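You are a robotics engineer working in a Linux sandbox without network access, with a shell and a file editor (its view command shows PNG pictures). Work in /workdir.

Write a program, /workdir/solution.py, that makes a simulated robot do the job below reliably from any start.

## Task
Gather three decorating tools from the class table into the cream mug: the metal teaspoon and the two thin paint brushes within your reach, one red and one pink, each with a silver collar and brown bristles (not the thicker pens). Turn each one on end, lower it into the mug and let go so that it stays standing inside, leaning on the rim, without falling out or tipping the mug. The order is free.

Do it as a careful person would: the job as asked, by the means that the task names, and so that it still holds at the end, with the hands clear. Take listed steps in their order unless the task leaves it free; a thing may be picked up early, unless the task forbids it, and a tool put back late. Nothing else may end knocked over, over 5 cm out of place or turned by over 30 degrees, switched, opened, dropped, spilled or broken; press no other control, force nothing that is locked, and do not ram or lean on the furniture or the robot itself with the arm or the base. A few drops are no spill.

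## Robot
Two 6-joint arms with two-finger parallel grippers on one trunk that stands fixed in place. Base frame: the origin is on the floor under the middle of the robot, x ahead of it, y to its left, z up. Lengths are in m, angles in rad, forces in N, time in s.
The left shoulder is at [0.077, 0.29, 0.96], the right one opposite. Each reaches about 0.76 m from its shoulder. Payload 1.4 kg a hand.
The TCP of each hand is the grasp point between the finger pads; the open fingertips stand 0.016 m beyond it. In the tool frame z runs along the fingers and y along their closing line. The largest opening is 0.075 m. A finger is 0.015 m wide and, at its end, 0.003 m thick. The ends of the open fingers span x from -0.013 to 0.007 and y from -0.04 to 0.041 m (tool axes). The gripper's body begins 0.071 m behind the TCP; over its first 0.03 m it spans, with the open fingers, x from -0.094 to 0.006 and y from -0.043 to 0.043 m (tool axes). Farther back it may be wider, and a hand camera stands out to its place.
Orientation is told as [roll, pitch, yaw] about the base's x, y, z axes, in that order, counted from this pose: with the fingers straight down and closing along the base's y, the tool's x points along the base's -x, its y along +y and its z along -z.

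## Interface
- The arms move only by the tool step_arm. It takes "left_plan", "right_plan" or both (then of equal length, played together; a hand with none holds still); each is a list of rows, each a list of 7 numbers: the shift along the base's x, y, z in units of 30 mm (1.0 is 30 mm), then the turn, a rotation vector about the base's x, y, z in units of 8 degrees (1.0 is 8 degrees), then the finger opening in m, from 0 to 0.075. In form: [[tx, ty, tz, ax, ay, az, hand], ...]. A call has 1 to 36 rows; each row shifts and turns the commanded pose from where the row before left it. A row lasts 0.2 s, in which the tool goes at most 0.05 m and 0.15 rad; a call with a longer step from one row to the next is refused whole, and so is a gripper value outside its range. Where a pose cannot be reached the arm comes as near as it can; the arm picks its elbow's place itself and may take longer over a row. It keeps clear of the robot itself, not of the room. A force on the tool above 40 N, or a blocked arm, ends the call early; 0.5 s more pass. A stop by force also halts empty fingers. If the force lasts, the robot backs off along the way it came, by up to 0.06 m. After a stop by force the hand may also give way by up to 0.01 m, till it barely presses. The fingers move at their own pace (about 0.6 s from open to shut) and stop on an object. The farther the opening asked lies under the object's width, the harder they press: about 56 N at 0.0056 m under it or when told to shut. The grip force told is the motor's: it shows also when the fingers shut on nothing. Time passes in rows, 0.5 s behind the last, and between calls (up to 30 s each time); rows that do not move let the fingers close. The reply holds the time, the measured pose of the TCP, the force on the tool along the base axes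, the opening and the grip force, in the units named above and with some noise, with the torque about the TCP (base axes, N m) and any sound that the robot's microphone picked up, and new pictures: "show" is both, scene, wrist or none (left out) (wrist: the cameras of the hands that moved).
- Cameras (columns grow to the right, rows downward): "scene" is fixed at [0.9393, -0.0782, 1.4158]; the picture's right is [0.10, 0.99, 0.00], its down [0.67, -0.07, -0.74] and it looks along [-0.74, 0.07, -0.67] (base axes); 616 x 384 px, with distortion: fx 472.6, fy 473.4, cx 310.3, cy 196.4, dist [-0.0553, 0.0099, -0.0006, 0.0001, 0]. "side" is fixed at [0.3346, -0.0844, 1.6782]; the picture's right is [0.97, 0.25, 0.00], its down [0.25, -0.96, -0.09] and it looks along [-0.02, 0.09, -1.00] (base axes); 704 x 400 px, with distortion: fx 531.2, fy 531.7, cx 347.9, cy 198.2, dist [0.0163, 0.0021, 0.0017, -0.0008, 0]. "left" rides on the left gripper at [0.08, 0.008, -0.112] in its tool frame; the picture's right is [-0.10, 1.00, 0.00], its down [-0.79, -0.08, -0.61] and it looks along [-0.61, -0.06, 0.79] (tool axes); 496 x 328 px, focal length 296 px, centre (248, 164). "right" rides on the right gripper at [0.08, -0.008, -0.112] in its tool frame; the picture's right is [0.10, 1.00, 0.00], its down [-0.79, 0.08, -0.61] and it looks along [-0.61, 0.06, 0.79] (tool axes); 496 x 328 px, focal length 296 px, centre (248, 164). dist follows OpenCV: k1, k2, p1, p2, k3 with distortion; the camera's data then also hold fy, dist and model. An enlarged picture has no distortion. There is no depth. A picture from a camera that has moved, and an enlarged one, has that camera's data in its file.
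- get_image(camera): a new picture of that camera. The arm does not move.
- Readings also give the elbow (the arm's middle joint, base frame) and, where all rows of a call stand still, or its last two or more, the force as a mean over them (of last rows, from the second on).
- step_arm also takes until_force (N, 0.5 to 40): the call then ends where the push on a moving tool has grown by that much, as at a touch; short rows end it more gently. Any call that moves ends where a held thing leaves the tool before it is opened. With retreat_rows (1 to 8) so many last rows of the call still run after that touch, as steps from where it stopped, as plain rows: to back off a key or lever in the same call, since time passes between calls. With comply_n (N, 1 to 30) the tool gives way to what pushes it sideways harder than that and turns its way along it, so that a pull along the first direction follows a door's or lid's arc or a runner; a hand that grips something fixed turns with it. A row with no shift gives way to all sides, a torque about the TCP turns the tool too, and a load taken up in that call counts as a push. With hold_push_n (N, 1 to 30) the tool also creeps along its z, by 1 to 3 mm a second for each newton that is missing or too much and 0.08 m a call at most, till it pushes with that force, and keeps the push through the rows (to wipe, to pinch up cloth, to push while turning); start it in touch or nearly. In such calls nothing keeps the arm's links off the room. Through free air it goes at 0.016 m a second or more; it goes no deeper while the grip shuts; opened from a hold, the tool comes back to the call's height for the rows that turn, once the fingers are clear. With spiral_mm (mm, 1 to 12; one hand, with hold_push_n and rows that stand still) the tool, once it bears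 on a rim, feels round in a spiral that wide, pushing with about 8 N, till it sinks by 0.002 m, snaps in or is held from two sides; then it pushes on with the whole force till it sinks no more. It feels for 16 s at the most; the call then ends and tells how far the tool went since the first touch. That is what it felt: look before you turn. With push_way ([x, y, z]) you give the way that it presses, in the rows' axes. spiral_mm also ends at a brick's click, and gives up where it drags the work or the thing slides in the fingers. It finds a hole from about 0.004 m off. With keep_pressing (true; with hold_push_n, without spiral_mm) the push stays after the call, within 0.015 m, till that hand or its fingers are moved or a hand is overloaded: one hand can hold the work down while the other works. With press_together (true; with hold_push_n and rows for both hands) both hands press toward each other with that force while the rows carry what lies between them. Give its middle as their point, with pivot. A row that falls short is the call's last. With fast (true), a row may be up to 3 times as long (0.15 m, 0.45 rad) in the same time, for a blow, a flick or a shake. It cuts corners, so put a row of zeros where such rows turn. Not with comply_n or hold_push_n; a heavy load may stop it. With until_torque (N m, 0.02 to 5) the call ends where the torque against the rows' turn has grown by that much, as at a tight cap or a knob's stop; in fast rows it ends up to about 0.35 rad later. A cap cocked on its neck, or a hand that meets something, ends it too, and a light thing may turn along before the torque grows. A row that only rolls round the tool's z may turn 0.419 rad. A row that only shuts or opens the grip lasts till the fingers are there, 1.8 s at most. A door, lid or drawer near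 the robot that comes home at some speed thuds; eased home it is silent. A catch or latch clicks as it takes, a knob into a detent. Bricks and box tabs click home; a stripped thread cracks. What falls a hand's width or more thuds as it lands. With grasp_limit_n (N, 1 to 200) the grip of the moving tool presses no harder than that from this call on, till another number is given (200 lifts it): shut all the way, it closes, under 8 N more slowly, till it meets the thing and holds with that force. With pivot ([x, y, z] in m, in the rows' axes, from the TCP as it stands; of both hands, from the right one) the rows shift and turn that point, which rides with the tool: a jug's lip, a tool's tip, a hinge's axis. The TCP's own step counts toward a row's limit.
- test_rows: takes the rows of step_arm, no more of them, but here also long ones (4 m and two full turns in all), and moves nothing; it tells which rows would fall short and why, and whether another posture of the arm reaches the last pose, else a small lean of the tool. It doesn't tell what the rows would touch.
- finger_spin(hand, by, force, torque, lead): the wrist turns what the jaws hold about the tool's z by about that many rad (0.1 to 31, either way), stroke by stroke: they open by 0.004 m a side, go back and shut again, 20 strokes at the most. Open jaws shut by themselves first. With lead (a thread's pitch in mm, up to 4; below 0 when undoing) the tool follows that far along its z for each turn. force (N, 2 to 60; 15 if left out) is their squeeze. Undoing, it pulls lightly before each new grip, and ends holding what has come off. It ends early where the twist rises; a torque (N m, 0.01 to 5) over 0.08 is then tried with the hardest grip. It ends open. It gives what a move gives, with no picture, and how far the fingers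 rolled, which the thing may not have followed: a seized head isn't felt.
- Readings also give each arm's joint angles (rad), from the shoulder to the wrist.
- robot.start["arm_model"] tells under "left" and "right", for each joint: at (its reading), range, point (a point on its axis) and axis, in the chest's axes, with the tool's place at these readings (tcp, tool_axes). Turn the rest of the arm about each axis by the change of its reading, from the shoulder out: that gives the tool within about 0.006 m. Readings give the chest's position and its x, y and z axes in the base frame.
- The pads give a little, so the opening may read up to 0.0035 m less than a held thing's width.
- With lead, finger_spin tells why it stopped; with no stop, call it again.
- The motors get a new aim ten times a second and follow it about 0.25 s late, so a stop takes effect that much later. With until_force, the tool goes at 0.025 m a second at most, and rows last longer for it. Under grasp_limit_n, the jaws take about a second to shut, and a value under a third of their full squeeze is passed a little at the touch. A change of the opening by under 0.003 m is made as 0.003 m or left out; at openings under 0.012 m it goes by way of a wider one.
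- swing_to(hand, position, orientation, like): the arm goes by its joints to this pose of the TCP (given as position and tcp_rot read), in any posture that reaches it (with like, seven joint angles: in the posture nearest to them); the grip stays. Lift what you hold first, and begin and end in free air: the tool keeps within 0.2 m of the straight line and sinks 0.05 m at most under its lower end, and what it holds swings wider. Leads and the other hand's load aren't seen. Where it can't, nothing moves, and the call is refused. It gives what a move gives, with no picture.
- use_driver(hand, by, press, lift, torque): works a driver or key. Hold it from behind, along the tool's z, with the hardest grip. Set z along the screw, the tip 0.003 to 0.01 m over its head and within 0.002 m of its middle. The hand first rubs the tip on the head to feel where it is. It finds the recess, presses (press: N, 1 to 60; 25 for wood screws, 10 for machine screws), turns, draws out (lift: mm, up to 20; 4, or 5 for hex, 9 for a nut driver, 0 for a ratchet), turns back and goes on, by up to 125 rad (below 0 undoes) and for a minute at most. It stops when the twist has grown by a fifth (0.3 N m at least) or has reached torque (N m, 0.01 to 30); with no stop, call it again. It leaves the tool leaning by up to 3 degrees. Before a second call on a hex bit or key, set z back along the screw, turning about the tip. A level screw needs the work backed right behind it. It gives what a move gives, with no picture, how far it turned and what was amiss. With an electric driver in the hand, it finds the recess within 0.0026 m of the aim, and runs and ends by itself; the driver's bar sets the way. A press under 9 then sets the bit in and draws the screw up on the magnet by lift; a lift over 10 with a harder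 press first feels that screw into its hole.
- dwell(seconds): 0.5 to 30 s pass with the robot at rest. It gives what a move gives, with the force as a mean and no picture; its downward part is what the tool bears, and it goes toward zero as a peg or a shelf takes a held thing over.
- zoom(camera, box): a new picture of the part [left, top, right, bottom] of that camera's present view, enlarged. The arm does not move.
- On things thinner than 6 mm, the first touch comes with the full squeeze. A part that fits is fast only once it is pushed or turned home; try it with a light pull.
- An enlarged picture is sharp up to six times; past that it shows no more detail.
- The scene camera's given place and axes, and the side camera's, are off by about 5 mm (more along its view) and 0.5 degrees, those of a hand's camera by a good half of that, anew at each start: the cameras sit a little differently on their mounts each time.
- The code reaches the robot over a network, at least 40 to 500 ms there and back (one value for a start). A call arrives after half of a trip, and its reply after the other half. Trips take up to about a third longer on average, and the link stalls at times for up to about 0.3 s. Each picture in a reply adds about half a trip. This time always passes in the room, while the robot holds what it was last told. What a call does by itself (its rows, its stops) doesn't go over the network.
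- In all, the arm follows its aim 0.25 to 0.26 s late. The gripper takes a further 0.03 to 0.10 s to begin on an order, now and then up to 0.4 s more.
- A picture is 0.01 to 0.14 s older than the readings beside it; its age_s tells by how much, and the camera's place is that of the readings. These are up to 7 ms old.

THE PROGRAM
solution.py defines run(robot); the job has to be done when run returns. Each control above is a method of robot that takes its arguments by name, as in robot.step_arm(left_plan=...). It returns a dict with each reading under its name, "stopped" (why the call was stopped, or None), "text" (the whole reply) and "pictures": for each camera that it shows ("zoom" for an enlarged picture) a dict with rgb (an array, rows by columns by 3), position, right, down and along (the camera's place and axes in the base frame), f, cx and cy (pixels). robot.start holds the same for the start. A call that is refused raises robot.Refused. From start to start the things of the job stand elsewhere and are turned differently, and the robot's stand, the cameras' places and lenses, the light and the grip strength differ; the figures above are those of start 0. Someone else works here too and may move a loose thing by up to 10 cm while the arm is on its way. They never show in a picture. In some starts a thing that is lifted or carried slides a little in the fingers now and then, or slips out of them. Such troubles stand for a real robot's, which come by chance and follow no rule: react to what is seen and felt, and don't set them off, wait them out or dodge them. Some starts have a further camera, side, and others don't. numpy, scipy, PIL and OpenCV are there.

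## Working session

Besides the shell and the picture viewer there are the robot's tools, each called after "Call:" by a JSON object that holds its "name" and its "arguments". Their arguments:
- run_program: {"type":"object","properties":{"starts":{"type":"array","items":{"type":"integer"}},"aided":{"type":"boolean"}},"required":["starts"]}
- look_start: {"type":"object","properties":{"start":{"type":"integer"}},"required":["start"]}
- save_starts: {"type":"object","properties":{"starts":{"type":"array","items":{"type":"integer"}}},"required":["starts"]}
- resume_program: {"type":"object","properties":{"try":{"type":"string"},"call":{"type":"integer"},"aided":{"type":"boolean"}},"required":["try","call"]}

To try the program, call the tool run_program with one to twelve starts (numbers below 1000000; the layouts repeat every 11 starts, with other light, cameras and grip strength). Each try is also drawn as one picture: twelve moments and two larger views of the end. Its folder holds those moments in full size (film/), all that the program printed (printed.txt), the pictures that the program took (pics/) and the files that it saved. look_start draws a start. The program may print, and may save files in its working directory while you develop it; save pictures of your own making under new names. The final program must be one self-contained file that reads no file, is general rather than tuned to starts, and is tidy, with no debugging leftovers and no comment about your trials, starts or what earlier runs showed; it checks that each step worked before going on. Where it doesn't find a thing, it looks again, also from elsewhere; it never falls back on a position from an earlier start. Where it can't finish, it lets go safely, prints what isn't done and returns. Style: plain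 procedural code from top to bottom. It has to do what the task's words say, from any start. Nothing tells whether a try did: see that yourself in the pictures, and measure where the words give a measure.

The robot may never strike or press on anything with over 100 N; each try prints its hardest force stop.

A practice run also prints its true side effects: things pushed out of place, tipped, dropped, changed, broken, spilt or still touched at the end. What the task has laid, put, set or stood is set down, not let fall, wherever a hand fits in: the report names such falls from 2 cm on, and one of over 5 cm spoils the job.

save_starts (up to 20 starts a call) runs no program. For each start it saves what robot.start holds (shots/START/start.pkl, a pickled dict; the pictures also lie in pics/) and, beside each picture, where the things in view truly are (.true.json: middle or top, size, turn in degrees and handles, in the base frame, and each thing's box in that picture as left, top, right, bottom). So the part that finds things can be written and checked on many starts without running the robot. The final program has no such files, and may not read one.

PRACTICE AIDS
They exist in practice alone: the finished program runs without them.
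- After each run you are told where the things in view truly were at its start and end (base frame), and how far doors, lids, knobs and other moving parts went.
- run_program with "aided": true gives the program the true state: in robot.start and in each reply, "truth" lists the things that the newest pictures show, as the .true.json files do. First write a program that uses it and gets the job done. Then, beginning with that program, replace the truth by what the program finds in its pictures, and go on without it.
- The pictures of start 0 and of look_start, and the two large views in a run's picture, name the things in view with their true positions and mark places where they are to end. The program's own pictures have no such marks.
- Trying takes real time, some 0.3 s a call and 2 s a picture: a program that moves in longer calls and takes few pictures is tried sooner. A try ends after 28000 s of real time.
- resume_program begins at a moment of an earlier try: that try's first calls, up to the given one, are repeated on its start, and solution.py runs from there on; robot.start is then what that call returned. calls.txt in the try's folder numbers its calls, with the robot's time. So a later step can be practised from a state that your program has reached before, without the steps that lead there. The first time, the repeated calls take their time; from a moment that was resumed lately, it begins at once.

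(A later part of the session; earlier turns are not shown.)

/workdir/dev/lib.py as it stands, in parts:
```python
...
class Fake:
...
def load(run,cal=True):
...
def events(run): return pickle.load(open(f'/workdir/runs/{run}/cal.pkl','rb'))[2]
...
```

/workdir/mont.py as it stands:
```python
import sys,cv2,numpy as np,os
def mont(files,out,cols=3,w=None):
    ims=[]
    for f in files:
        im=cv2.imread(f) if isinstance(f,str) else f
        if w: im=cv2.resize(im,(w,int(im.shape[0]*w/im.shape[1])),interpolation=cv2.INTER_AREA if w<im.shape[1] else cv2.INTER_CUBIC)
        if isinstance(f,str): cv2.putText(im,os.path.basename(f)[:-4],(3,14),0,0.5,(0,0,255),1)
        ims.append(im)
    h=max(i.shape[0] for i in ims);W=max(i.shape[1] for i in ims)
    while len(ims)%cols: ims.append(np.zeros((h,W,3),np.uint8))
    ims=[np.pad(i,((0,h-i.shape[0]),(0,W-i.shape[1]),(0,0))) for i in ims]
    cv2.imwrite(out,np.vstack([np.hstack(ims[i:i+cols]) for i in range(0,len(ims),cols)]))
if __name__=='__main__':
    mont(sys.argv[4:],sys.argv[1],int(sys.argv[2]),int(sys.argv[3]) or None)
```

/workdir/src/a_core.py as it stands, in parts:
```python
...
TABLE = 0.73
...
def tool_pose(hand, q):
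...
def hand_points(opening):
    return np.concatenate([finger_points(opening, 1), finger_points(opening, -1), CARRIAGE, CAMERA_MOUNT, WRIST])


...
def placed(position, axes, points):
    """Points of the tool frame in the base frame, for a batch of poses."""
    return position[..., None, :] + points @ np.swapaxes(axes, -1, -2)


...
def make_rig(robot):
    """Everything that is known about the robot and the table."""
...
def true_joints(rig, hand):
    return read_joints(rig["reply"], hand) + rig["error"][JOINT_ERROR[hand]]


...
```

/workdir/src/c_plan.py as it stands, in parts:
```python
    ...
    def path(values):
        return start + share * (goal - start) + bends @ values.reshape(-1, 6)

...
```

```bash
cd /workdir && cat src/d_act.py src/e_run.py
```

```text
# ------------------------------------------------------------------ looking

WORK_AREA = np.stack(grid([0.16, 0.82], [-0.5, 0.5], [TABLE, TABLE + 0.1]), -1)
WORK_MIDDLE = np.array([0.5, 0.0, TABLE])
SURE_OF_MUG, LIKE_THE_MUG = 0.56, 0.43
SHIFTED, SAME_PLACE = 0.012, 0.024
SURE = {"teaspoon": {"lying": 0.39, "again": 0.23, "close": 0.3, "held": 0.13, "standing": 0.08},
        "red brush": {"lying": 0.66, "again": 0.4, "close": 0.32, "held": 0.3, "standing": 0.13},
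        "pink brush": {"lying": 0.66, "again": 0.4, "close": 0.32, "held": 0.3, "standing": 0.13}}


def park(rig, hand):
    goal = parking_place(rig, hand)
    for _ in range(2):
        if np.abs(true_joints(rig, hand) - goal).max() > 0.2:
            follow(rig, hand, route(rig, hand, goal), 0.045)


def travel(rig, hand, goal, load=None):
    """Take one arm to the goal with the other one out of its way; gives the reason for a stop, or None."""
    park(rig, "left" if hand == "right" else "right")
    return follow(rig, hand, route(rig, hand, goal, load), 0.045 if load is None else 0.035)


def look_at(rig, hand, spot, roll=None):
    """Take a hand picture of a spot from above; None if the arm cannot get there."""
    goal = viewpoint(rig, hand, spot, roll)
    if goal is None or travel(rig, hand, goal):
        return None
    if rig["opening"][hand] < WIDE_OPEN:
        set_opening(rig, hand, WIDE_OPEN)
    return hand_view(rig, hand)


def nearer_hand(rig, spot):
    return min(rig["hands"], key=lambda hand: norm(spot - shoulder(hand)))


def registered(rig, view):
    return register(rig, view) or calibrated(rig, view)


def patterned_spots(rig, hand):
    """Places on the table with much pattern that the hand's camera can look at, best first."""
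    view = calibrated(rig, rig["survey"])
    points = plane_points(WORK_MIDDLE, 0.45, 0.0015, TABLE)
    pattern, _ = texture(view, points)
    light = sample(view, balanced(view), points)[0].min(2) > -0.45
    worth = blur(np.minimum(np.abs(pattern), 0.4) * light, 35)[::20, ::20].ravel()
    spots = points[::20, ::20].reshape(-1, 3)
    worth *= soft(norm(spots - shoulder(hand)), 0.85, 0.55) * soft(norm(spots - WORK_MIDDLE), 0.6, 0.2)
    chosen = []
    for _ in range(3):
        chosen.append(spots[worth.argmax()])
        worth *= norm(spots - chosen[-1]) > 0.1
    return chosen


def calibrate(rig, hand):
    """Register hand pictures taken with the wrist rolled three ways; tells whether enough of them fitted."""
    views, fitted = [], 0
    spots = patterned_spots(rig, hand)
    for spot, roll in zip(2 * spots, [-1.5, 0, 1.5, 0.7, -0.7, 0]):
        view = look_at(rig, hand, spot, roll)
        if view is not None:
            views.append(view)
            fitted += register(rig, view, coarse=True) is not None
        if fitted == 3:
            break
    park(rig, hand)
    if fitted < 2:
        return False
    rig["cast"][hand] = colour_cast(views)
    return register_fingertips(rig, views)


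def search(rig, find, sure, near, place_of):
    """Try a finder on hand pictures all over the table, from a likely place outward; a glimpse gets a second look."""
    for spot in [near] + sorted(SEARCH_SPOTS, key=lambda place: norm(place - near)):
        for _ in range(2):
            view = look_at(rig, nearer_hand(rig, spot), spot)
            found, score = (None, 0) if view is None else find(registered(rig, view), spot, 0.2)
            if score >= sure:
                return found
            if score < sure / 2:
                break
            spot = place_of(found)
    return None


def search_mug(rig):
    """Look for the mug with the hands' cameras, first where it is thought to be; tells whether it was found."""
    mug = search(rig, find_mug, SURE_OF_MUG, WORK_MIDDLE if rig["mug"] is None else rig["mug"], np.array)
    if mug is not None:
        rig["mug"] = mug
    return mug is not None


def track_mug(rig, view):
    """Find the mug near its last place; gives how far it has moved, or None if the view does not show it."""
    mug, score = find_mug(view, rig["mug"], 0.13)
    if score < LIKE_THE_MUG or (score < SURE_OF_MUG and norm(mug - rig["mug"]) > SHIFTED):
        return None
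    moved, rig["mug"] = norm(mug - rig["mug"]), mug
    return moved


def picture_table(rig):
    for hand in SIDE:
        park(rig, hand)
    rig["survey"] = scene_view(rig, WORK_AREA)
    rig["cast"]["scene"] = colour_cast([rig["survey"]])


def survey(rig):
    """Picture the table with the arms out of the way and find the mug again; tells whether it was found."""
    picture_table(rig)
    return track_mug(rig, rig["survey"]) is not None or search_mug(rig)


def get_ready(rig):
    """Calibrate the cameras and make sure of the mug from above; says what went wrong, or gives None."""
    picture_table(rig)
    mug, score = find_mug(rig["survey"], WORK_MIDDLE, 0.55)
    if score >= LIKE_THE_MUG:
        rig["mug"] = mug
    rig["hands"] = [hand for hand in SIDE if calibrate(rig, hand)]
    if not rig["hands"]:
        return "the cameras could not be matched with each other"
    return None if search_mug(rig) and check_mug(rig) else "the mug was not found"


def find_on_table(rig, name, view, centre, half):
    """Like find_lying, but blind to the mug and to what stands in it."""
    body = [rig["mug"] + MUG_OUTER * AROUND + height * UP for height in (0, MUG_RIM - TABLE)]
    return find_lying(without(view, np.vstack(body + [standing_points(rig, MUG_RIM)])), name, centre, half)


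def seen_lying(rig, name):
    """The tool's pose on the table as the survey shows it, or None. Places where a hand has missed it do not count."""
    pose, score = find_on_table(rig, name, rig["survey"], WORK_MIDDLE, 0.55)
    if score < SURE[name]["lying"] or any(norm(pose["tail"] - tail) < SAME_PLACE for tail in rig["missed"][name]):
        return None
    return pose


def locate(rig, name, near):
    """A lying tool's pose from the scene camera or else from the hands' cameras; None if it is found nowhere."""
    return (seen_lying(rig, name)
            or search(rig, partial(find_on_table, rig, name), SURE[name]["lying"], near, partial(middle_of, name)))


def watch_mug(rig):
    """Picture the mug and the space over it. Gives the view and how far the mug has moved, None if it is not seen."""
    view = scene_view(rig, rig["mug"] + np.stack(grid([-0.12, 0.12], [-0.12, 0.12], [0.09, 0.26]), -1))
    return view, track_mug(rig, view)


def check_mug(rig):
    """Look into the mug from above and from the side, and note which tools stand in it and how they lean.

    Tells whether the mug was found. The brushes come first and are then masked, as the spoon has no colour of its own.
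    """
    above = look_at(rig, nearer_hand(rig, rig["mug"]), rig["mug"] + (MUG_RIM - TABLE) * UP)
    if not survey(rig):
        return False
    views, mugs = [rig["survey"]], [rig["mug"]]
    if above is not None:
        mug, score = find_mug(above, rig["mug"], 0.03)
        if score >= SURE_OF_MUG:
            views, mugs = views + [above], mugs + [mug]
    if "handle" not in rig:
        rig["handle"] = find_handle(views, mugs)
    brushes = []
    for name in sorted(rig["standing"], key=lambda tool: tool == "teaspoon"):
        expected, sure = rig["standing"][name], SURE[name]["standing"]
        tool, score = find_standing(views, mugs, name, expected, brushes if name == "teaspoon" else [])
        # A tool that has stood there before may now be half covered by the others.
        seen = score >= (sure / 3 if expected["seen"] else sure) and seen_lying(rig, name) is None
        rig["standing"][name] = dict(tool if seen and score >= sure else expected, seen=seen)
        if seen:
            brushes.append(tool["foot"] + np.outer([0, LENGTH[name]], tool["rise"]))
    return True
# ------------------------------------------------------------------ handling
# Each step gives None when it has worked, or else says what went wrong.

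ATTEMPTS, SEARCHES = 9, 3
NOT_FOUND = "it was not found on the table"


def move(rig, hand, places, axes, pace, **options):
    """Move through places with the hand's axes kept, then take out what the soft joints fell short."""
    waypoints = [nearest_joints(hand, place, axes) for place in places]
    return follow(rig, hand, waypoints, pace, **options) or follow(rig, hand, waypoints[-1:], 0.01)


def over(position, *heights):
    return position + np.array(heights)[:, None] * UP


def holding(rig, hand):
    return rig["opening"][hand] == 0 and rig["reply"][hand + "_opening"] > 0.0002


def carry(rig, pick, place, axes):
    """Take the hand to a pose, keeping the held tool clear of the things on the table."""
    load = pick["grip"]["foot"] + np.linspace(0, LENGTH[pick["name"]], 5)[:, None] * pick["grip"]["rise"]
    return travel(rig, pick["hand"], nearest_joints(pick["hand"], place, axes), load)


def aim(rig, pick):
    """Bring the open fingers just over the tool, correcting its place from above and from close by.

    If the close look leaves doubt, the hand goes up again to see whether the tool has been moved.
    """
    name, hand, sighted = pick["name"], pick["hand"], pick["tail"]
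    for sure in (SURE[name]["close"], SURE[name]["close"] / 2):
        axes = pick_pose(pick)[1]
        rig["opening"][hand] = HOLDS[pick["hold"]]["open"]
        if travel(rig, hand, nearest_joints(hand, hover_place(pick, axes), axes)):
            return "the way to it was blocked"
        pose, score = refind_lying(registered(rig, hand_view(rig, hand)), name, pick["tail"], pick["way"])
        if score < SURE[name]["again"]:
            rig["missed"][name].append(sighted)
            return "it no longer lay where it had been seen"
        # The slanting view tells the place along the tool less well than the place across it.
        pick.update(pose, tail=pose["tail"] + (pick["tail"] - pose["tail"]) @ pose["way"] / 2 * pose["way"])
        position, axes, _ = pick_pose(pick)
        if joint_room(joints_for(hand, position, axes)) < 0.01:
            return "it lay just out of reach"
        if move(rig, hand, over(position, 0.04, 0.018), axes, 0.025):
            return "the way down to it was blocked"
        close, score = refind_lying(hand_view(rig, hand), name, pick["tail"], pick["way"])
        if score >= sure:
            before, now = ((seen["tail"] - position) @ np.cross(UP, seen["way"]) for seen in (pose, close))
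            pick["tail"] = pick["tail"] + np.clip(now - before, -0.006, 0.006) * np.cross(UP, pose["way"])
            break
    return None


def pinch(rig, pick):
    """Feel for the table with the fingertips, close them on the tool and lift it."""
    hand, hold = pick["hand"], HOLDS[pick["hold"]]
    position, axes, pick["grip"] = pick_pose(pick)
    stop = follow(rig, hand, [nearest_joints(hand, position + 0.004 * UP, axes)], 0.005)
    for opening, then in ((hold["open"], hold["near"]), (hold["near"], 0.0)):
        ease_off = [[0, 0, 0.004 / ROW_SHIFT, 0, 0, 0, opening], still(opening), still(opening)]
        stop = (stop or step(rig, hand, [still(opening)] * 5, hold_push_n=3, push_way=[0, 0, -1])
                or step(rig, hand, ease_off) or set_opening(rig, hand, then))
    if stop or not hold["widths"][0] < rig["reply"][hand + "_opening"] < hold["widths"][1]:
        set_opening(rig, hand, hold["open"])
        return "the fingers did not close squarely on it"
    follow(rig, hand, [nearest_joints(hand, place, axes) for place in over(position, 0.04, 0.09)], 0.02)
    return None if holding(rig, hand) else "it slipped out as it was lifted"


def watch_grip(rig, pick, view):
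    """Correct the grip from a scene view of the held tool, unless it is seen end on; gives how far its foot slid."""
    name, hand = pick["name"], pick["hand"]
    position, axes = tool_pose(hand, true_joints(rig, hand))
    if side_on(view["at"], position, axes @ pick["grip"]["rise"]) < 0.2:
        return 0.0
    opening = rig["reply"][hand + "_opening"]
    grip, score = find_held(view, rig["survey"], name, pick["grip"], (position, axes), opening, rig["mug"])
    if score < SURE[name]["held"]:
        return 0.0
    slid, pick["grip"] = norm(grip["foot"] - pick["grip"]["foot"]), grip
    return slid


def expect_in_mug(rig, pick):
    """Note that the tool may now stand in the mug, leaning the way that it was held."""
    lean = tool_pose(pick["hand"], true_joints(rig, pick["hand"]))[1] @ pick["grip"]["rise"]
    toward = np.arctan2(lean[1:2], lean[:1])
    feet, rises = leaning(-0.02 * heading(toward)[:, :2], toward, 0.031)
    rig["standing"][pick["name"]] = {"foot": feet[0], "rise": rises[0], "by_head": pick["by_head"], "seen": False}


def lower_into_mug(rig, pick):
    """Turn the held tool on end over the mug and lower it in by stages; start again if the mug or the grip shifts."""
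    name, hand = pick["name"], pick["hand"]
    for _ in range(5):
        cost, axes, shift = plan_release(rig, hand, name, pick["grip"])
        if cost > TOO_COSTLY:
            return "the mug could not be reached with it"
        passed = []
        for height in (mug_top(rig) + 0.03, MUG_RIM + 0.01, MUG_RIM - 0.035, MUG_FLOOR + DROP):
            place = insertion(rig, pick["grip"], axes[None], shift, [height])[0][0, 0]
            if passed:
                stop = move(rig, hand, [place], axes, 0.015, until_force=18)
            else:
                stop = carry(rig, pick, place, axes) or move(rig, hand, [place], axes, 0.01)
            passed.append(place)
            if not holding(rig, hand):
                expect_in_mug(rig, pick)
                return None if height < MUG_RIM else "it slipped out on the way to the mug"
            short = tool_pose(hand, true_joints(rig, hand))[0][2] - place[2]
            if stop and (short > 0.015 or len(passed) == 1):
                break
            view, moved = watch_mug(rig)
            if moved is None and len(passed) == 1 and not pick["unseen"]:
                pick["unseen"] = True
                return "the mug was not in sight"
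            if (moved or 0) > SHIFTED or (height > MUG_RIM and watch_grip(rig, pick, view) > 2 * SHIFTED):
                break
        else:
            return None
        if len(passed) > 1:
            move(rig, hand, passed[-2::-1], axes, 0.015)
    return "it could not be lowered into the mug"


def let_go(rig, pick):
    """Open the fingers in the mug and draw them back from the tool, which falls over against the rim."""
    hand = pick["hand"]
    position, axes = tool_pose(hand, true_joints(rig, hand))
    set_opening(rig, hand, HOLDS[pick["hold"]]["open"])
    way_out = over(position + backing_off(axes), 0, 0.065)
    follow(rig, hand, [nearest_joints(hand, place, axes) for place in way_out], 0.02)
    expect_in_mug(rig, pick)


def put_back(rig, pick):
    """Lay the held tool down at the pick's place."""
    hand = pick["hand"]
    position, axes, _ = pick_pose(pick)
    for _ in range(3):
        stop = carry(rig, pick, position + 0.09 * UP, axes)
        if not holding(rig, hand):
            return
        if not stop:
            break
    move(rig, hand, over(position, 0.04, 0.006), axes, 0.015)
    set_opening(rig, hand, HOLDS[pick["hold"]]["open"])


def withdraw(rig, pick):
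    """Lift the empty fingers straight off the table."""
    hand = pick["hand"]
    position, axes = tool_pose(hand, true_joints(rig, hand))
    rig["opening"][hand] = HOLDS[pick["hold"]]["open"]
    if position[2] < CLUTTER_TOP:
        follow(rig, hand, [nearest_joints(hand, position + 0.07 * UP, axes)], 0.025)


def gather(rig, name, earlier):
    """One attempt to find a tool and stand it in the mug; earlier holds the picks of the attempts before."""
    pose = locate(rig, name, earlier[-1]["tail"] if earlier else WORK_MIDDLE)
    if pose is None:
        return NOT_FOUND
    failed = [before for before in earlier if "grip" in before or norm(before["tail"] - pose["tail"]) < SAME_PLACE]
    pick = plan_pick(rig, name, pose, [(before["hand"], before["hold"]) for before in failed])
    if pick is None:
        return "no hand can take it to the mug from where it lies"
    pick["unseen"] = any(before["unseen"] for before in earlier)
    earlier.append(pick)
    trouble = aim(rig, pick)
    if trouble is None:
        rig["standing"].pop(name, None)
        trouble = pinch(rig, pick)
    if trouble is None and "laid" in pick:
        pick.update(pick["laid"])
        trouble = "it had to be laid down nearer first"
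    trouble = trouble or lower_into_mug(rig, pick)
    if trouble is None:
        let_go(rig, pick)
        return None
    if holding(rig, pick["hand"]):
        put_back(rig, pick)
    withdraw(rig, pick)
    return trouble


def gather_all(rig):
    """Take the tools in turn, each for a few attempts at a time; says what is left undone."""
    picks, troubles = {name: [] for name in LENGTH}, {name: [] for name in LENGTH}
    while True:
        waiting = [name for name in LENGTH if not rig["standing"].get(name, {}).get("seen")]
        worth_trying = [name for name in waiting
                        if len(troubles[name]) < ATTEMPTS and troubles[name].count(NOT_FOUND) < SEARCHES]
        if not worth_trying:
            return [f"the {name} is not seen standing in the mug: {troubles[name][-1]}" for name in waiting]
        name = min(worth_trying, key=lambda tool: len(troubles[tool]) // 3)
        trouble = gather(rig, name, picks[name])
        troubles[name].append(trouble or "it was let go there")
        if trouble:
            print(f"The {name}: {trouble}.")
        look = check_mug if trouble in (None, NOT_FOUND) and name in rig["standing"] else survey
        if not look(rig):
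            return ["the mug is no longer seen standing on the table"]


def run(robot):
    rig = make_rig(robot)
    trouble = get_ready(rig)
    undone = [f"nothing was gathered, because {trouble}"] if trouble else gather_all(rig)
    for hand in SIDE:
        park(rig, hand)
    for part in undone:
        print(f"Not done: {part}.")
    if not undone:
        print("The teaspoon and both brushes stand in the mug.")
```

```bash
cd /workdir && cat src/b_vision.py; cat t71.py
```

```text
# ----------------------------------------------------------- seeing the tools
# A tool's pose is the place of its tail end, the way from there to its head, and where its hollow side faces ("up").

LENGTH = {"teaspoon": 0.140, "red brush": 0.135, "pink brush": 0.155}
LYING_HEIGHT = {"teaspoon": TABLE + 0.009, "red brush": TABLE + 0.0035, "pink brush": TABLE + 0.0035}
BOWL_MIDDLE = 0.1175
SPOON_ARCH = [0, 0.022, 0.085, 0.1], [-0.0055, -0.007, 0.006, 0.0005]
SPOON_WIDTH = [0.015, 0.08], [0.008, 0.003]
SPOON_EDGE = np.array([[along, np.interp(along, *SPOON_WIDTH) / 2, np.interp(along, *SPOON_ARCH)]
                       for along in np.linspace(0.002, 0.09, 10)])
BOWL_EDGE = [BOWL_MIDDLE, 0, 0.0005] + [0.023, 0.0145, 0] * heading(both_ways(2.8, 21))
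SPOON_OUTLINE = SPOON_EDGE, SPOON_EDGE * [1, -1, 1], BOWL_EDGE
PAINT, REDNESS, THIN, GLINT = range(4)
EDGE = 0.05


def soft(value, low, high):
    return np.clip((value - low) / (high - low), 0, 1)


def some_colours(view):
    return np.log(blur(view["rgb"], 0.6)[::4, ::4][view["clear"][::4, ::4] > 0] + 10)


def colour_cast(views):
    """The tint of a camera. The things with the most blue light are the grey table cloth and the white mat."""
    some = np.vstack([some_colours(view) for view in views])
    some = some[some.max(1) < np.log(260)]
    return np.median((some - some[:, 1:2])[some[:, 2] >= np.percentile(some[:, 2], 70)], 0)


def balanced(view):
    """Log colours of the view, counted from the grey of the table cloth and the mat."""
    cast = colour_cast([view]) if view["cast"] is None else view["cast"]
    some = some_colours(view) - cast
    grey = some[(np.ptp(some, axis=1) < 0.1) & (some[:, 1] > np.median(some[:, 1]))]
    return np.log(blur(view["rgb"], 0.6) + 10) - cast - np.median((grey if len(grey) > 200 else some)[:, 1])


def standing_out(colours, size):
    """How far each pixel's log colour lies from the median of its surround."""
    levels = np.clip(64 * colours + 190, 0, 255).astype(np.uint8)
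    return cv2.absdiff(levels, cv2.medianBlur(levels, 2 * int(size / 2) + 3)).max(2) / 64


def with_marks(view, spot, before=None):
    """The view with maps of its edges and of how much each pixel looks like paint, is red, is thin and glints.

    With an earlier view from the same place, the things that have not changed are left out.
    """
    millimetre = 0.001 * view["f"] / norm(spot - view["at"])
    colours = balanced(view)
    red, green, blue = colours.transpose(2, 0, 1)
    washed_out = soft(view["rgb"][..., 0], 235, 250)
    paint = soft(np.minimum(red - green, red + blue - 2 * green), 0.06, 0.36 - 0.18 * washed_out)
    tint = blur(np.dstack([red - green, green - blue]), 2 * millimetre)
    steel = (soft(tint[..., 0], -0.14, -0.05) * soft(tint[..., 0], 0.3, 0.18) * soft(tint[..., 1], 0.55, 0.35)
             * soft(blur(green, 2 * millimetre), -1.6, -1.1))
    if before is not None:
        scale = view["f"] / before["f"]
        shift = [view[key] - scale * before[key] + (scale - 1) / 2 for key in ("cx", "cy")]
        change = colours - cv2.warpAffine(balanced(before), np.c_[scale * np.eye(2), shift], green.shape[::-1])
        colours, steel = change - np.median(change, (0, 1)), 1
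        paint = paint * soft(np.abs(colours).max(2), 0.1, 0.25)
    thin = np.tanh(blur(standing_out(colours, 20 * millimetre), 0.8 * millimetre) / 0.2) * (1 - paint)
    glint = steel * np.tanh(blur(standing_out(colours, 10 * millimetre), 2.5 * millimetre) / 0.15)
    down, right = np.gradient(blur(colours, 0.25 * millimetre), 1 / millimetre, axis=(0, 1))
    moments = down ** 2 - right ** 2, -2 * down * right, down ** 2 + right ** 2
    edges = blur(np.dstack([moment.mean(2) for moment in moments]), 0.8 * millimetre)
    return dict(view, marks=np.dstack([paint, (red - green) / 0.15, thin, glint]).astype(np.float32),
                edges=edges[..., :2] / (edges[..., 2:] + EDGE ** 2))


def tool_parts(name):
    """Each part's mark, stations along the tool, offsets of its inside and surround, and weight.

    A negative weight stands for places where the mark has to be absent.
    """
    length = LENGTH[name]
    if name == "teaspoon":
        return [(THIN, np.linspace(0.003, 0.088, 10), 0.0015, 0.01, 0.7),
                (GLINT, np.linspace(0.105, 0.131, 4), 0.007, 0.024, 1),
                (THIN, np.array([-0.013, -0.009, -0.005]), 0.0, 0.01, -0.5)]
    return [(PAINT, np.linspace(0.003, length - 0.037, 16), 0.001, 0.007, 1),
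            (THIN, length - np.array([0.028, 0.023, 0.018]), 0.001, 0.008, 0.2),
            (REDNESS, length - np.array([0.009, 0.006]), 0.0, 0.007, 0.4),
            (PAINT, np.r_[-0.008, -0.003, length - np.array([0.031, 0.025, 0.019])], 0.0, 0.02, -1)]


def outline_match(view, points, mug):
    """How well the picture's edges run along each of the lines of points."""
    middles = (points[:, 1:] + points[:, :-1]) / 2
    edges, seen = sample(view, view["edges"], middles)
    course = np.diff(project(view, points), axis=1) @ [1, 1j]
    agreement = np.real((edges @ [1, -1j]) * (course / (np.abs(course) + 1e-6)) ** 2)
    return np.maximum(np.where(seen & past_mug(view, mug, middles), agreement, 0.2).mean(1), 0)


def likeness(view, name, tails, ways, ups, mug=None):
    """How well a marked view shows the tool in each of the poses, from 0 to 1; a given mug may hide parts."""
    across = np.cross(tails - view["at"], ways)
    across /= norm(across)[:, None]
    result = np.ones(len(tails))
    for mark, stations, inside, outside, weight in tool_parts(name):
        arch = np.interp(stations, *SPOON_ARCH) * (name == "teaspoon")
        spine = tails[:, None] + stations[:, None] * ways[:, None] + arch[:, None] * ups[:, None]
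        points = spine[:, :, None] + np.array([-inside, inside, -outside, outside])[:, None] * across[:, None, None]
        values, shown = sample(view, view["marks"], points.reshape(len(tails), -1, 3))
        values, shown = values.reshape(len(tails), -1, 4, 4), shown.reshape(len(tails), -1, 4)
        seen = shown[..., :2].all(-1) & past_mug(view, mug, spine)
        contrast = np.clip(values[..., :2, mark].mean(-1) - (values[..., 2:, mark] * shown[..., 2:]).max(-1), 0, 1)
        evidence = np.where(seen, contrast if weight > 0 else 1 - contrast, 0.3 if weight > 0 else 0.8).mean(1)
        if mark == PAINT and weight > 0:
            redder = soft((values[..., :2, REDNESS].mean(-1) * seen).max(1), 3.5, 4.4)
            evidence *= 0.5 + 0.5 * (redder if name == "red brush" else 1 - redder)
        result *= 1 - abs(weight) * (1 - evidence)
    if name == "teaspoon":
        axes = np.stack(np.broadcast_arrays(ways, np.cross(ups, ways), ups), -1)
        left, right, bowl = (outline_match(view, placed(tails, axes, line), mug) for line in SPOON_OUTLINE)
        result = np.sqrt(result * (left + right) / 2 * soft(bowl, 0.1, 0.7))
    return result


def best_fit(score, guesses, steps, keep=6):
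    """Improve the best few guesses on ever finer grids; gives the best values and their score."""
    scores = np.concatenate([score(guesses[i:i + 4000]) for i in range(0, len(guesses), 4000)])
    nudges = np.stack(grid(*[size * np.array([0, -2, -1, 1, 2]) if size else [0] for size in steps]), -1)
    found = []
    for _ in range(keep):
        values = guesses[scores.argmax()]
        scores[(np.abs(guesses - values) <= 5 * np.array(steps)).all(1)] = -1
        for scale in (2, 1, 1, 0.5, 0.25):
            tried = score(values + scale * nudges)
            values = values + scale * nudges[tried.argmax()]
        found.append((values, tried.max()))
    return max(found, key=lambda fit: fit[1])


def middle_of(name, pose):
    return pose["tail"] + LENGTH[name] / 2 * pose["way"]


def one_sided(view, tails, ways):
    """How much the colour differs between the two sides of a handle, as it does along a mere gap between two things."""
    spine = tails[:, None] + np.linspace(0.01, 0.08, 5)[:, None] * ways[:, None]
    aside = 0.011 * np.cross(UP, ways)[:, None]
    (left, left_seen), (right, right_seen) = (sample(view, view["marks"], spine + sign * aside) for sign in (1, -1))
    return soft(np.abs(np.median((left - right)[..., REDNESS] * left_seen * right_seen, 1)), 0.4, 1.1)


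def fit_lying(view, name, anchor, guesses):
    """The best pose on the table, either side up, from guesses of the angle and of a point at anchor from the tail."""
    def poses(values):
        ways = heading(values[:, 2])
        return np.c_[values[:, :2], np.full(len(values), LYING_HEIGHT[name])] - anchor * ways, ways, values[:, 3:] * UP

    def score(values):
        tails, ways, ups = poses(values)
        doubt = 0.4 * one_sided(view, tails, ways) if name == "teaspoon" else 0
        return likeness(view, name, tails, ways, ups) * (1 - doubt) * np.where(values[:, 3] > 0, 1, 0.88)

    index, face = grid(np.arange(len(guesses)), [1, -1] if name == "teaspoon" else [1])
    values, best = best_fit(score, np.c_[guesses[index], face], [0.0015, 0.0015, 0.02, 0])
    return {key: vectors[0] for key, vectors in zip(("tail", "way", "up"), poses(values[None]))}, best


def find_lying(view, name, centre, half):
    """The tool on the table within a square: its pose and its likeness."""
    view = with_marks(view, centre)
    points = plane_points(centre, half, 0.002, LYING_HEIGHT[name])
    marks, seen = sample(view, view["marks"], points)
    if name == "teaspoon":
        anchor, mark = BOWL_MIDDLE, blur(marks[..., GLINT] * seen, 4) - blur(marks[..., GLINT] * seen, 12)
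        likely = (mark > 0.2) & (mark > 0.9 * cv2.dilate(mark, disc(5)))
    else:
        anchor, mark = LENGTH[name] / 2, marks[..., PAINT] * seen
        likely = (mark > 0.6) & (cv2.blur(mark, (13, 13)) < 0.6)
    likely &= within_reach(points)
    if not likely.any():
        return None, 0.0
    spots = points[likely][np.argsort(-mark[likely])[:1200]]
    index, angle = grid(np.arange(len(spots)), np.radians(np.arange(0, 360, 3)))
    return fit_lying(view, name, anchor, np.c_[spots[index, :2], angle])


def refind_lying(view, name, tail, way):
    """The tool close to where it was seen before: its pose and its likeness."""
    along, aside, angle = grid(both_ways(0.018, 13), both_ways(0.012, 13), both_ways(0.1, 7))
    middles = tail + (LENGTH[name] / 2 + along[:, None]) * way + aside[:, None] * np.cross(UP, way)
    guesses = np.c_[middles[:, :2], np.arctan2(way[1], way[0]) + angle]
    return fit_lying(with_marks(view, middles.mean(0)), name, LENGTH[name] / 2, guesses)


def within_reach(points):
    return np.minimum(*(norm(points - shoulder(hand)) for hand in SIDE)) < 0.8


# ------------------------------------------------------------- seeing the mug

MUG_FLOOR, MUG_RIM, MUG_INNER, MUG_OUTER = TABLE + 0.009, TABLE + 0.097, 0.035, 0.039
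AROUND = heading(np.radians(np.arange(0, 360, 10)))
HANDLE_BEND = both_ways(1.3, 9)[:, None]
HANDLES = AROUND[:, None] * (0.046 + 0.026 * np.cos(HANDLE_BEND)) + (0.052 + 0.03 * np.sin(HANDLE_BEND)) * UP


def cream_marks(view):
    """Maps of the brightness, of how well the colour fits the mug's glaze, and of that or else a glare."""
    red, green, blue = balanced(view).transpose(2, 0, 1)
    warm, yellow = blur(red - green, 1), blur(green - blue, 1)
    cream = soft(yellow, 0.03, 0.08) * soft(yellow, 0.28, 0.22) * soft(warm, -0.05, -0.01) * soft(warm, 0.13, 0.09)
    return np.dstack([green, cream, np.maximum(cream, soft(blur(view["rgb"].max(2), 1), 215, 240))]).astype(np.float32)


def find_mug(view, centre, half):
    """The mug within a square, by its bright rim round a shaded inside and by its wall: its place and its likeness."""
    marks = cream_marks(view)

    def score(values):
        middles = np.c_[values, np.full(len(values), MUG_RIM)][:, None]
        (rim, rim_seen), (wall, seen), (deep, _) = (sample(view, marks, middles + radius * AROUND)
                                                    for radius in (0.037, 0.0325, 0.026))
        evidence = np.tanh(np.maximum(rim[..., 0] - wall[..., 0], 0) / 0.25) * np.maximum(wall[..., 1], deep[..., 1])
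        outside = middles + (0.036 * AROUND - np.array([0.025, 0.045, 0.065, 0.085])[:, None, None] * UP).reshape(-1, 3)
        glaze, glaze_seen = sample(view, marks, outside)
        sight = view["at"] - outside
        facing = soft(np.sum(sight * np.tile(AROUND, (4, 1)), -1) / norm(sight), 0.2, 0.4)
        bare = np.sum(facing * np.where(glaze_seen, 1 - glaze[..., 2], 0.6), 1) / (facing.sum(1) + 1)
        return np.where(rim_seen & seen, evidence, 0.15).mean(1) * (1 - 0.6 * bare)

    points = plane_points(centre, half, 0.003, MUG_RIM)
    inside, seen = sample(view, marks, points)
    likely = (cv2.dilate(blur(inside[..., 1] * seen, 4), disc(5)) > 0.3) & within_reach(points)
    if not likely.any():
        return None, 0.0
    values, best = best_fit(score, points[likely][:, :2], [0.0015, 0.0015])
    return np.r_[values, TABLE], best


def find_handle(views, mugs):
    """Points of the empty mug's handle, counted from the mug's place, in all the directions that the views suggest."""
    scores = 0
    for view, mug in zip(views, mugs):
        marks, points = cream_marks(view), mug + HANDLES
        across = np.cross(points - view["at"], np.gradient(points, axis=1))
        across /= norm(across)[..., None]
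        (middle, seen), (left, _), (right, _) = (sample(view, marks, points + aside * across)
                                                 for aside in (0, 0.012, -0.012))
        scores += ((middle - (left + right) / 2)[..., 1] * seen * past_mug(view, mug, points)).mean(1)
    return HANDLES[scores > 0.75 * scores.max()].reshape(-1, 3)


# ------------------------------------------- seeing tools in the hand and the mug

def past_mug(view, mug, points):
    """Which of the points the mug's wall does not hide."""
    if mug is None:
        return True
    rays = view["at"] - points
    at_rim = points + rays * (np.maximum(MUG_RIM - points[..., 2], 0) / rays[..., 2])[..., None]
    inside = norm((points - mug)[..., :2]) < MUG_OUTER
    return (points[..., 2] > MUG_RIM) | (inside == (norm((at_rim - mug)[..., :2]) < MUG_OUTER - 0.004 * inside))


def without(view, points):
    """The view with the part masked that a solid body round the points covers."""
    outline = cv2.convexHull(project(view, points).astype(np.int32))
    return dict(view, clear=cv2.fillConvexPoly(view["clear"].copy(), outline, 0))


def side_on(eye, spots, ways):
    """How much of their length tools show to a camera: 0 when they point at it, 1 when they lie across its view."""
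    return norm(np.cross(ways, eye - spots)) / norm(eye - spots)


def ends(name, foot, rise, head_up):
    """Tail and way of a tool that is given by its lower end."""
    return (foot, rise) if head_up else (foot + LENGTH[name] * rise, -rise)


def find_held(view, before, name, grip, pose, opening, mug):
    """The grip that a view shows, as the tool may have slid and turned between the pads, and its likeness."""
    position, axes = pose
    view = with_marks(view, position, before)
    pinched = grip["foot"] + (LENGTH[name] - 0.02) * grip["rise"]
    spread = np.array([0.7, 0.06, 0.025, 0.025])
    for part in (finger_points(opening, 1), finger_points(opening, -1), CARRIAGE, WRIST):
        if norm(placed(position, axes, part).mean(0) - view["at"]) < norm(position - view["at"]) + 0.01:
            view = without(view, placed(position, axes, part))

    def grips(values):
        swing = turn(values[:, :1] * [0, 1, 0])
        rise, up = swing @ grip["rise"], swing @ grip["up"]
        held_at = pinched + values[:, 2:3] * [0, 1, 0] + values[:, 3:] * up
        return held_at - (LENGTH[name] - 0.02 + values[:, 1:2]) * rise, rise, up

    def score(values):
        foot, rise, up = (vector @ axes.T for vector in grips(values))
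        found = likeness(view, name, *ends(name, position + foot, rise, grip["by_head"]), up, mug)
        return found / (1 + norm(values / spread) ** 2)

    guesses = np.stack(grid(both_ways(1.5, 101), both_ways(0.03, 11), both_ways(0.009, 7), both_ways(0.009, 7)), -1)
    values, best = best_fit(score, guesses, [0.015, 0.002, 0.001, 0.001])
    foot, rise, up = grips(values[None])
    return dict(grip, foot=foot[0], rise=rise[0], up=up[0]), best * (1 + norm(values / spread) ** 2)


def rim_cover(view, mug, angles):
    """How surely something dark covers the bright rim in each of the directions, seen from above."""
    around = np.radians(np.arange(0, 360, 3))
    ring = mug + (MUG_RIM - TABLE) * UP + np.array([0.036, 0.037, 0.038])[:, None, None] * heading(around)
    colours, seen = sample(view, balanced(view), ring)
    light = colours[..., 1].max(0)
    cover = np.where(seen.all(0), soft(np.median(light) - light, 0.12, 0.33), 0.3)
    return np.interp(angles, around, np.max([np.roll(cover, shift) for shift in range(-3, 4)], 0), period=2 * np.pi)


def leaning(feet, toward, out):
    """Feet and rises, counted from the mug's place, of tools that lean on the rim in the given directions."""
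    feet = np.c_[feet, np.full(len(feet), MUG_FLOOR + 0.002 - TABLE)]
    rises = (MUG_RIM - TABLE) * UP + out * heading(toward) - feet
    return feet, rises / norm(rises)[:, None]


def find_standing(views, mugs, name, expected, others):
    """The tool in the mug, from views with the mug's place in each: how it leans on the rim, and its likeness.

    Other tools, given by their two ends, are masked.
    """
    views = [with_marks(view, mug + 0.06 * UP) for view, mug in zip(views, mugs)]
    for other in others:
        body = (other[:, None] + 0.005 * AROUND).reshape(-1, 3)
        views = [without(view, mug + body) for view, mug in zip(views, mugs)]
    angles = np.radians(np.arange(0, 360, 5))
    cover = np.ones(len(angles))
    if name == "teaspoon" and views[-1]["camera"] != "scene":
        cover = rim_cover(views[-1], mugs[-1], angles)

    def seen(values):
        feet, rises = leaning(values[:, :2], values[:, 2], values[:, 3:4])
        ups = np.cross(rises, heading(values[:, 2] + np.pi / 2 * values[:, 4]))
        ups /= norm(ups)[:, None]
        found = [likeness(view, name, *ends(name, mug + feet, rises, expected["by_head"]), ups, mug)
                 * soft(side_on(view["at"], mug + feet, rises), 0.03, 0.15)
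                 for view, mug in zip(views, mugs)]
        possible = (norm(values[:, :2]) < MUG_INNER) & (np.abs(values[:, 3] - 0.03) < 0.01)
        return np.mean(found, 0) * np.interp(values[:, 2], angles, cover, period=2 * np.pi) * possible, feet, rises

    def score(values):
        found, _, rises = seen(values)
        return found / (1 + norm(rises - expected["rise"]) ** 2)

    across = both_ways(0.03, 11)
    guesses = np.stack(grid(across, across, angles, [0.03], range(4 if name == "teaspoon" else 1)), -1)
    values, _ = best_fit(score, guesses[norm(guesses[:, :2]) < MUG_INNER], [0.002, 0.002, 0.04, 0.002, 0])
    found, feet, rises = seen(values[None])
    return dict(expected, foot=feet[0], rise=rises[0]), found[0]
# smallest true gaps between the hand (at call ends) and the other things on the table
exec(open('dev/lib.py').read())
SKIP=('paint brush','teaspoon','mug','desk mug','work mat','white paper sheet')
def things(log):
    T={}
    for n,kw,r in log:
        for t in r.get('truth') or []:
            if t['name'] not in SKIP and 'size' in t and 'centre' in t: T.setdefault((t['name'],round(t['centre'][0],1),round(t['centre'][1],1)),t)
    return list(T.values())
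def gap(t,pts):
    loc=(pts-t['centre'])@turn(np.radians(t['yaw'])*UP);h=np.array(t['size'])/2
    if abs(h[0]-h[1])<0.012: return gap_to_cylinder(loc,np.zeros(3),h[:2].max(),h[2])
    return gap_to_box(loc,-h,h)
def job(run):
    log=pickle.load(open(f'runs/{run}/log.pkl','rb'));E=events(run);rig=make_rig(Fake(log[0][2]));T=things(log);k=0;best=(9,);off=np.zeros(3)
    for i,(n,kw,r) in enumerate(log[1:],1):
        while k+1<len(E) and E[k+1]['call']<i: k+=1
        e=E[k];rig['error']=e['error']
        if n!='step_arm' or 'name' not in e: continue
        off=np.r_[(layout(int(run[9:]))['mug'][0]-e['mug'])[:2],0]
        hand='left' if 'left_plan' in kw else 'right';rig['reply']=r;p,R=tool_pose(hand,true_joints(rig,hand));pts=placed(p+off,R,hand_points(r[hand+'_opening']))
        for t in T:
            g=gap(t,pts)
            if g.min()<best[0]: best=(g.min(),i,t['name'][:12],e['name'][:4],'cam' if 72<=g.argmin()<82 else 'p%d'%g.argmin(),np.degrees(np.arcsin(-R[2,0])))
    return run,best,T
if __name__=='__main__':
  from multiprocessing import Pool
  R=Pool(2).map(job,sorted(os.path.basename(p) for a in sys.argv[1:] for p in glob.glob('runs/%s*'%a) if os.path.exists(p+'/cal.pkl')))
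  for r,b,_ in sorted(R,key=lambda x:x[1][0])[:22]: print('%s L%d %.0f'%(r[:3]+'_'+r[9:],int(r[9:])%11,1000*b[0]),'c%d %s %s %s t%.0f'%b[1:],end=' | ')
  print();print([(t['name'],t['centre'],t['size']) for r,_,T in R if r=='030_start71' for t in T if norm(np.array(t['centre'])-[.5,0,.75])<0.45])
```

```bash
cd /workdir && cat dev/trace.py; cat dev/lib.py; cat calls.py; ls runs | sed 's/_.*//' | sort | uniq -c | tr '\n' ' '
```

```text
EV = []
_rig = {}
_line = []
def _flush():
    if _line: print(' '.join(_line)); _line.clear()
def _wrap(fname, after):
    f = globals()[fname]
    def g(*a, **k):
        r = f(*a, **k); after(r, *a, **k); return r
    globals()[fname] = g
def _ev(tag, **kw):
    rig = _rig['rig']
    EV.append(dict(tag=tag, call=len(LOG) - 1, error=rig["error"].copy(), mug=None if rig["mug"] is None else rig["mug"].copy(), standing=dict(rig["standing"]), **dict(_rig.get('now', {}), **kw)))
_wrap('make_rig', lambda r, *a: _rig.update(rig=r))
def _planned(p, rig, name, *a):
    _flush()
    if p:
        _rig['now'] = dict(name=name, hand=p['hand'])
        _line.append('%s %s %s t%.0f r%.0f' % (name[:4], p['hand'][0], p['hold'], np.degrees(p['tilt']), np.degrees(p['roll'])))
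_wrap('plan_pick', _planned)
def _refound(r, view, name, tail, way):
    near = view['tool'][0][2] < TABLE + 0.06
    _ev('near' if near else 'hover', tail=tail, way=way, found=r); _line.append('%s%.2f' % ('n' if near else 'h', r[1]))
_wrap('refind_lying', _refound)
def _opened(r, rig, hand, opening, **k):
    if opening == 0: _line.append('o%.1f' % (1000 * rig['reply'][hand + '_opening']))
_wrap('set_opening', _opened)
def _held(r, view, before, name, grip, pose, opening, mug):
    _ev('entry', grip=grip, found=r); _line.append('held%.2f d%.0f o%.1f' % (r[1], 1000 * norm(r[0]['foot'] - grip['foot']), 1000 * opening))
_wrap('find_held', _held)
def _watched(r, rig): _ev('watch', moved=r[1]); _line.append('m?' if r[1] is None else 'm%.0f' % (1000 * r[1]))
_wrap('watch_mug', _watched)
def _stood(r, views, mugs, name, expected, others):
    _ev('stand', name=name, found=r, expected=expected); _line.append('%s%d:%.2f' % (name[0].upper(), len(views), r[1]))
_wrap('find_standing', _stood)
def _looked(r, rig, hand, spot, roll=None):
    if r is not None: _ev('cal' if roll is not None else 'above' if spot[2] > TABLE + 0.01 else 'search', hand=hand)
    if roll is None and spot[2] < TABLE + 0.01: _line.append('.')
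_wrap('look_at', _looked)
_wrap('picture_table', lambda r, rig: _ev('scene'))
_wrap('calibrate', lambda r, rig, hand: r or _line.append('NOCAL ' + hand))
def _released(r, rig, pick):
    p, R = tool_pose(pick['hand'], true_joints(rig, pick['hand'])); _line.append('L%.0f' % np.degrees(np.arccos((R @ pick['grip']['rise'])[2])))
_wrap('let_go', _released)
_run = run
def run(robot):
    try: _run(robot)
    finally:
        _flush(); _pickle.dump((_rig['rig']['error'], _rig['rig']['doubt'], EV), open('cal.pkl', 'wb'))
_step = step
def step(rig, hand, rows, **options):
    r = _step(rig, hand, rows, **options)
    if r: _line.append('STOP(%s)' % str(r)[:40])
    return r
_wrap('find_handle', lambda r, views, mugs: _line.append('handle%d %s' % (len(views), np.degrees(np.arctan2(r[4::9, 1], r[4::9, 0])).round().astype(int).tolist())))
import pickle,glob,sys,os,time,numpy as np,cv2
sys.path.insert(0,'/workdir')
from mont import mont
np.set_printoptions(precision=3,suppress=True,linewidth=200)
def load_src(g):
    for f in sorted(glob.glob('/workdir/src/*.py')): exec(compile(open(f).read(),f,'exec'),g)
load_src(globals())
class Fake:
    def __init__(s,start): s.start=start
def truth_of(reply):
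    T={}
    for t in reply.get('truth') or []:
        if t['name'] in('paint brush','teaspoon','mug') and t['size'][0] in(0.136,0.156,0.14,0.116):
            k={0.136:'red',0.156:'pink',0.14:'spoon',0.116:'mug'}[t['size'][0]];u=heading(np.radians(t['yaw']));c=np.array(t['centre'])
            T[k]=(c-0.019*u if k=='mug' else c,u)
    return T
import feas
LAY=None
def layout(s):
    global LAY
    if LAY is None:
        d=os.getcwd();os.chdir('/workdir');LAY=feas.layouts();os.chdir(d)
    return LAY[s%11]
def load(run,cal=True):
    log=pickle.load(open(f'/workdir/runs/{run}/log.pkl','rb'))
    rig=make_rig(Fake(log[0][2]))
    if cal and os.path.exists(f'/workdir/runs/{run}/cal.pkl'): rig['error'],rig['doubt']=pickle.load(open(f'/workdir/runs/{run}/cal.pkl','rb'))[:2]
    views=[]
    for i,(name,kw,r) in enumerate(log[1:],1):
        if 'left_joint angles' in r: rig['reply']=r
        for cam,p in (r.get('pictures') or {}).items():
            v=make_view(rig,kw['camera'] if cam=='zoom' else cam,p);v['call']=i;v['zoom']=cam=='zoom';v['reply']=rig['reply'];views.append(v)
    z=[]
    for name,kw,r in log[1:]:
        if name=='zoom': z.append(r['pictures']['zoom'])
        elif z: break
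    rig['survey']=make_view(rig,'scene',stitched(z))
    rig['cast']['scene']=colour_cast([rig['survey']])
    for h in SIDE:
        vs=[v for v in views if v['camera']==h and not v['zoom']][:3]
        if vs: rig['cast'][h]=colour_cast(vs)
    for v in views: v['cast']=rig['cast'].get(v['camera'])
    return rig,views,log
def bgr(x): return np.ascontiguousarray(np.clip(x[...,::-1],0,255).astype(np.uint8))
def zoom_views(rig, log):
    """call -> stitched scene view (keyed by the last call of each run of zooms), with the reply before it"""
    out={};z=[];reply=log[0][2]
    for i,(name,kw,r) in enumerate(log[1:]+[('end',{}, {})],1):
        if name=='zoom' and kw['camera']=='scene': z.append(r['pictures']['zoom']);tr=r.get('truth');continue
        if z: v=make_view(rig,'scene',stitched(z));v['reply']=reply;v['truth']=tr;v['call']=i-1;out[i-1]=v;z=[]
        if 'left_joint angles' in r: reply=r
    return out
def draw_line(im,view,a,b,col,k=1):
    p=project(view,np.array([a,b]))*k
    cv2.line(im,tuple(p[0].astype(int)),tuple(p[1].astype(int)),col,1,cv2.LINE_AA);cv2.circle(im,tuple(p[0].astype(int)),3,col,1)
def events(run): return pickle.load(open(f'/workdir/runs/{run}/cal.pkl','rb'))[2]
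KEY={'teaspoon':0.14,'red brush':0.136,'pink brush':0.156,'mug':0.116}
def true_thing(reply,name):
    for t in reply.get('truth') or []:
        if t['name']=={'teaspoon':'teaspoon','mug':'mug'}.get(name,'paint brush') and abs(max(t['size'])-KEY[name])<0.0015 and (name!='mug' or abs(t['centre'][2]-0.779)<0.01): return t
HANDLE_TOP,HANDLE_OUT=TABLE+0.086,0.077
def true_handle(s): return HANDLES[AROUND@layout(s)['mug'][1]>np.cos(np.radians(13))].reshape(-1,3)
import sys;exec(open('dev/lib.py').read())
run=sys.argv[1];rig,views,log=load(run)
for i in range(int(sys.argv[2]),int(sys.argv[3])+1):
    n,kw,r=log[i]
    if n!='step_arm': continue
    hand='left' if 'left_plan' in kw else 'right';rows=np.array(kw[hand+'_plan']);rig['reply']=r;q=true_joints(rig,hand);p,R=tool_pose(hand,q);o=r[hand+'_opening']
    tips=[placed(p,R,finger_points(o,s))[:,2].min()-TABLE for s in(1,-1)]
    print(i,hand[0],len(rows),(rows[:,:3].sum(0)*30).round(1),[k for k in kw if 'plan' not in k],'tcp',p,'tips',np.round(np.array(tips)*1000,1),'F',np.round(r[hand+'_ft_force']),'o%.1f'%(o*1000),'q',np.degrees(q).round(),'STOP' if r['stopped'] else '')
      1 002       3 003       1 004       1 005      12 006       1 007       4 008       8 009       4 010       2 011       6 012       8 013       4 014       6 015       7 019       8 020      10 021       8 022       8 023      11 024      12 025       4 026      12 027      12 028       1 029      12 030 
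```

```bash
cd /workdir && cat > t72.py <<'E'
# fingertip height over the table after the first feel, and force, in all traced pinches
exec(open('dev/lib.py').read())
def job(run):
    log=pickle.load(open(f'runs/{run}/log.pkl','rb'));E=events(run);rig=make_rig(Fake(log[0][2]));k=0;out=[];last=-9
    for i,(n,kw,r) in enumerate(log[1:],1):
        while k+1<len(E) and E[k+1]['call']<i: k+=1
        e=E[k];rig['error']=e['error']
        if n!='step_arm' or 'hold_push_n' not in kw or 'name' not in e: continue
        hand='left' if 'left_plan' in kw else 'right';rig['reply']=r;p,R=tool_pose(hand,true_joints(rig,hand))
        low=placed(p,R,hand_points(r[hand+'_opening']))[:,2].min()-TABLE
        if i-last>4: out.append([run,e['name'][:4],np.degrees(np.arcsin(-R[2,0])),low,None])
        else: out[-1][4]=low
        last=i
    return out
if __name__=='__main__':
  from multiprocessing import Pool
  R=sum(Pool(2).map(job,sorted(os.path.basename(p) for a in sys.argv[1:] for p in glob.glob('runs/%s*'%a) if os.path.exists(p+'/cal.pkl'))),[])
  R=[r for r in R if r[4] is not None]
  a=np.array([r[2:] for r in R]);print(len(R),'first pct',np.percentile(a[:,1]*1000,[0,1,10,50,90,95,99,100]),'second',np.percentile(a[:,2]*1000,[0,1,10,50,90,95,99,100]))
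  print('tilts',np.unique(np.round(a[:,0]/7)*7,return_counts=True))
  for r in sorted(R,key=lambda r:-r[3])[:16]: print(r[0],'L%d'%(int(r[0][9:])%11),r[1],'t%.0f %.1f %.1f'%(r[2],r[3]*1000,r[4]*1000))
E
time python3 t72.py 020 021 022 023 026 027 030; cat runs/030_start71/printed.txt
```

```text
203 first pct [-6.666 -3.076 -0.366  1.529  4.199  5.191 12.828 13.962] second [-6.986 -2.246 -0.545  1.499  3.92   5.263 13.109 16.798]
tilts (array([-14.,  -7.,   7.,  14.,  21.,  28.,  35.,  42.]), array([ 4, 39, 14,  6, 50, 59, 28,  3]))
026_start210 L1 teas t32 14.0 13.2
030_start71 L5 red  t38 13.8 16.8
030_start71 L5 red  t37 12.9 14.2
020_start38 L5 teas t32 8.1 7.6
021_start57 L2 teas t-10 7.8 7.7
021_start60 L5 teas t32 6.3 6.1
030_start70 L4 teas t32 6.1 6.1
023_start111 L1 teas t31 6.0 6.5
030_start67 L1 teas t31 5.9 6.1
020_start50 L6 teas t-10 5.6 5.2
030_start67 L1 pink t-10 5.2 5.3
021_start55 L0 red  t24 5.0 5.6
021_start55 L0 teas t32 4.9 4.9
021_start56 L1 pink t-9 4.9 5.1
027_start72 L6 red  t32 4.8 1.2
030_start69 L3 teas t32 4.5 3.9
. handle2 [-120, -110]
teas r bowl t31 r0 h0.60 n0.47 o27.3 m1 held0.43 d6 o27.3 m1 held0.38 d9 o27.3 m1 m1 L9 T2:0.26
The red brush: the fingers did not close squarely on it.
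red  l tail t38 r0 h0.72 n0.76 o0.0
The red brush: the fingers did not close squarely on it.
red  l tail t38 r0 h0.73 n0.74 o0.0
The red brush: it had to be laid down nearer first.
red  l belly t10 r0 h0.81 n0.62 o4.9
pink l collar t-10 r0 h0.81 n0.50 o4.2 m1 held0.79 d8 o4.2 m0 held0.81 d2 o4.2 m1 m0 L14 P2:0.66 T2:0.26
The teaspoon and both brushes stand in the mug.
red  r collar t45 r0 h0.80 n0.70 o3.9 m1 held0.79 d2 o3.9 m0 held0.68 d1 o3.9 m0 m4 L11 P2:0.55 R2:0.43 T2:0.20
cpu 90.6
real	0m3.968s
user	0m2.401s
sys	0m3.616s
```

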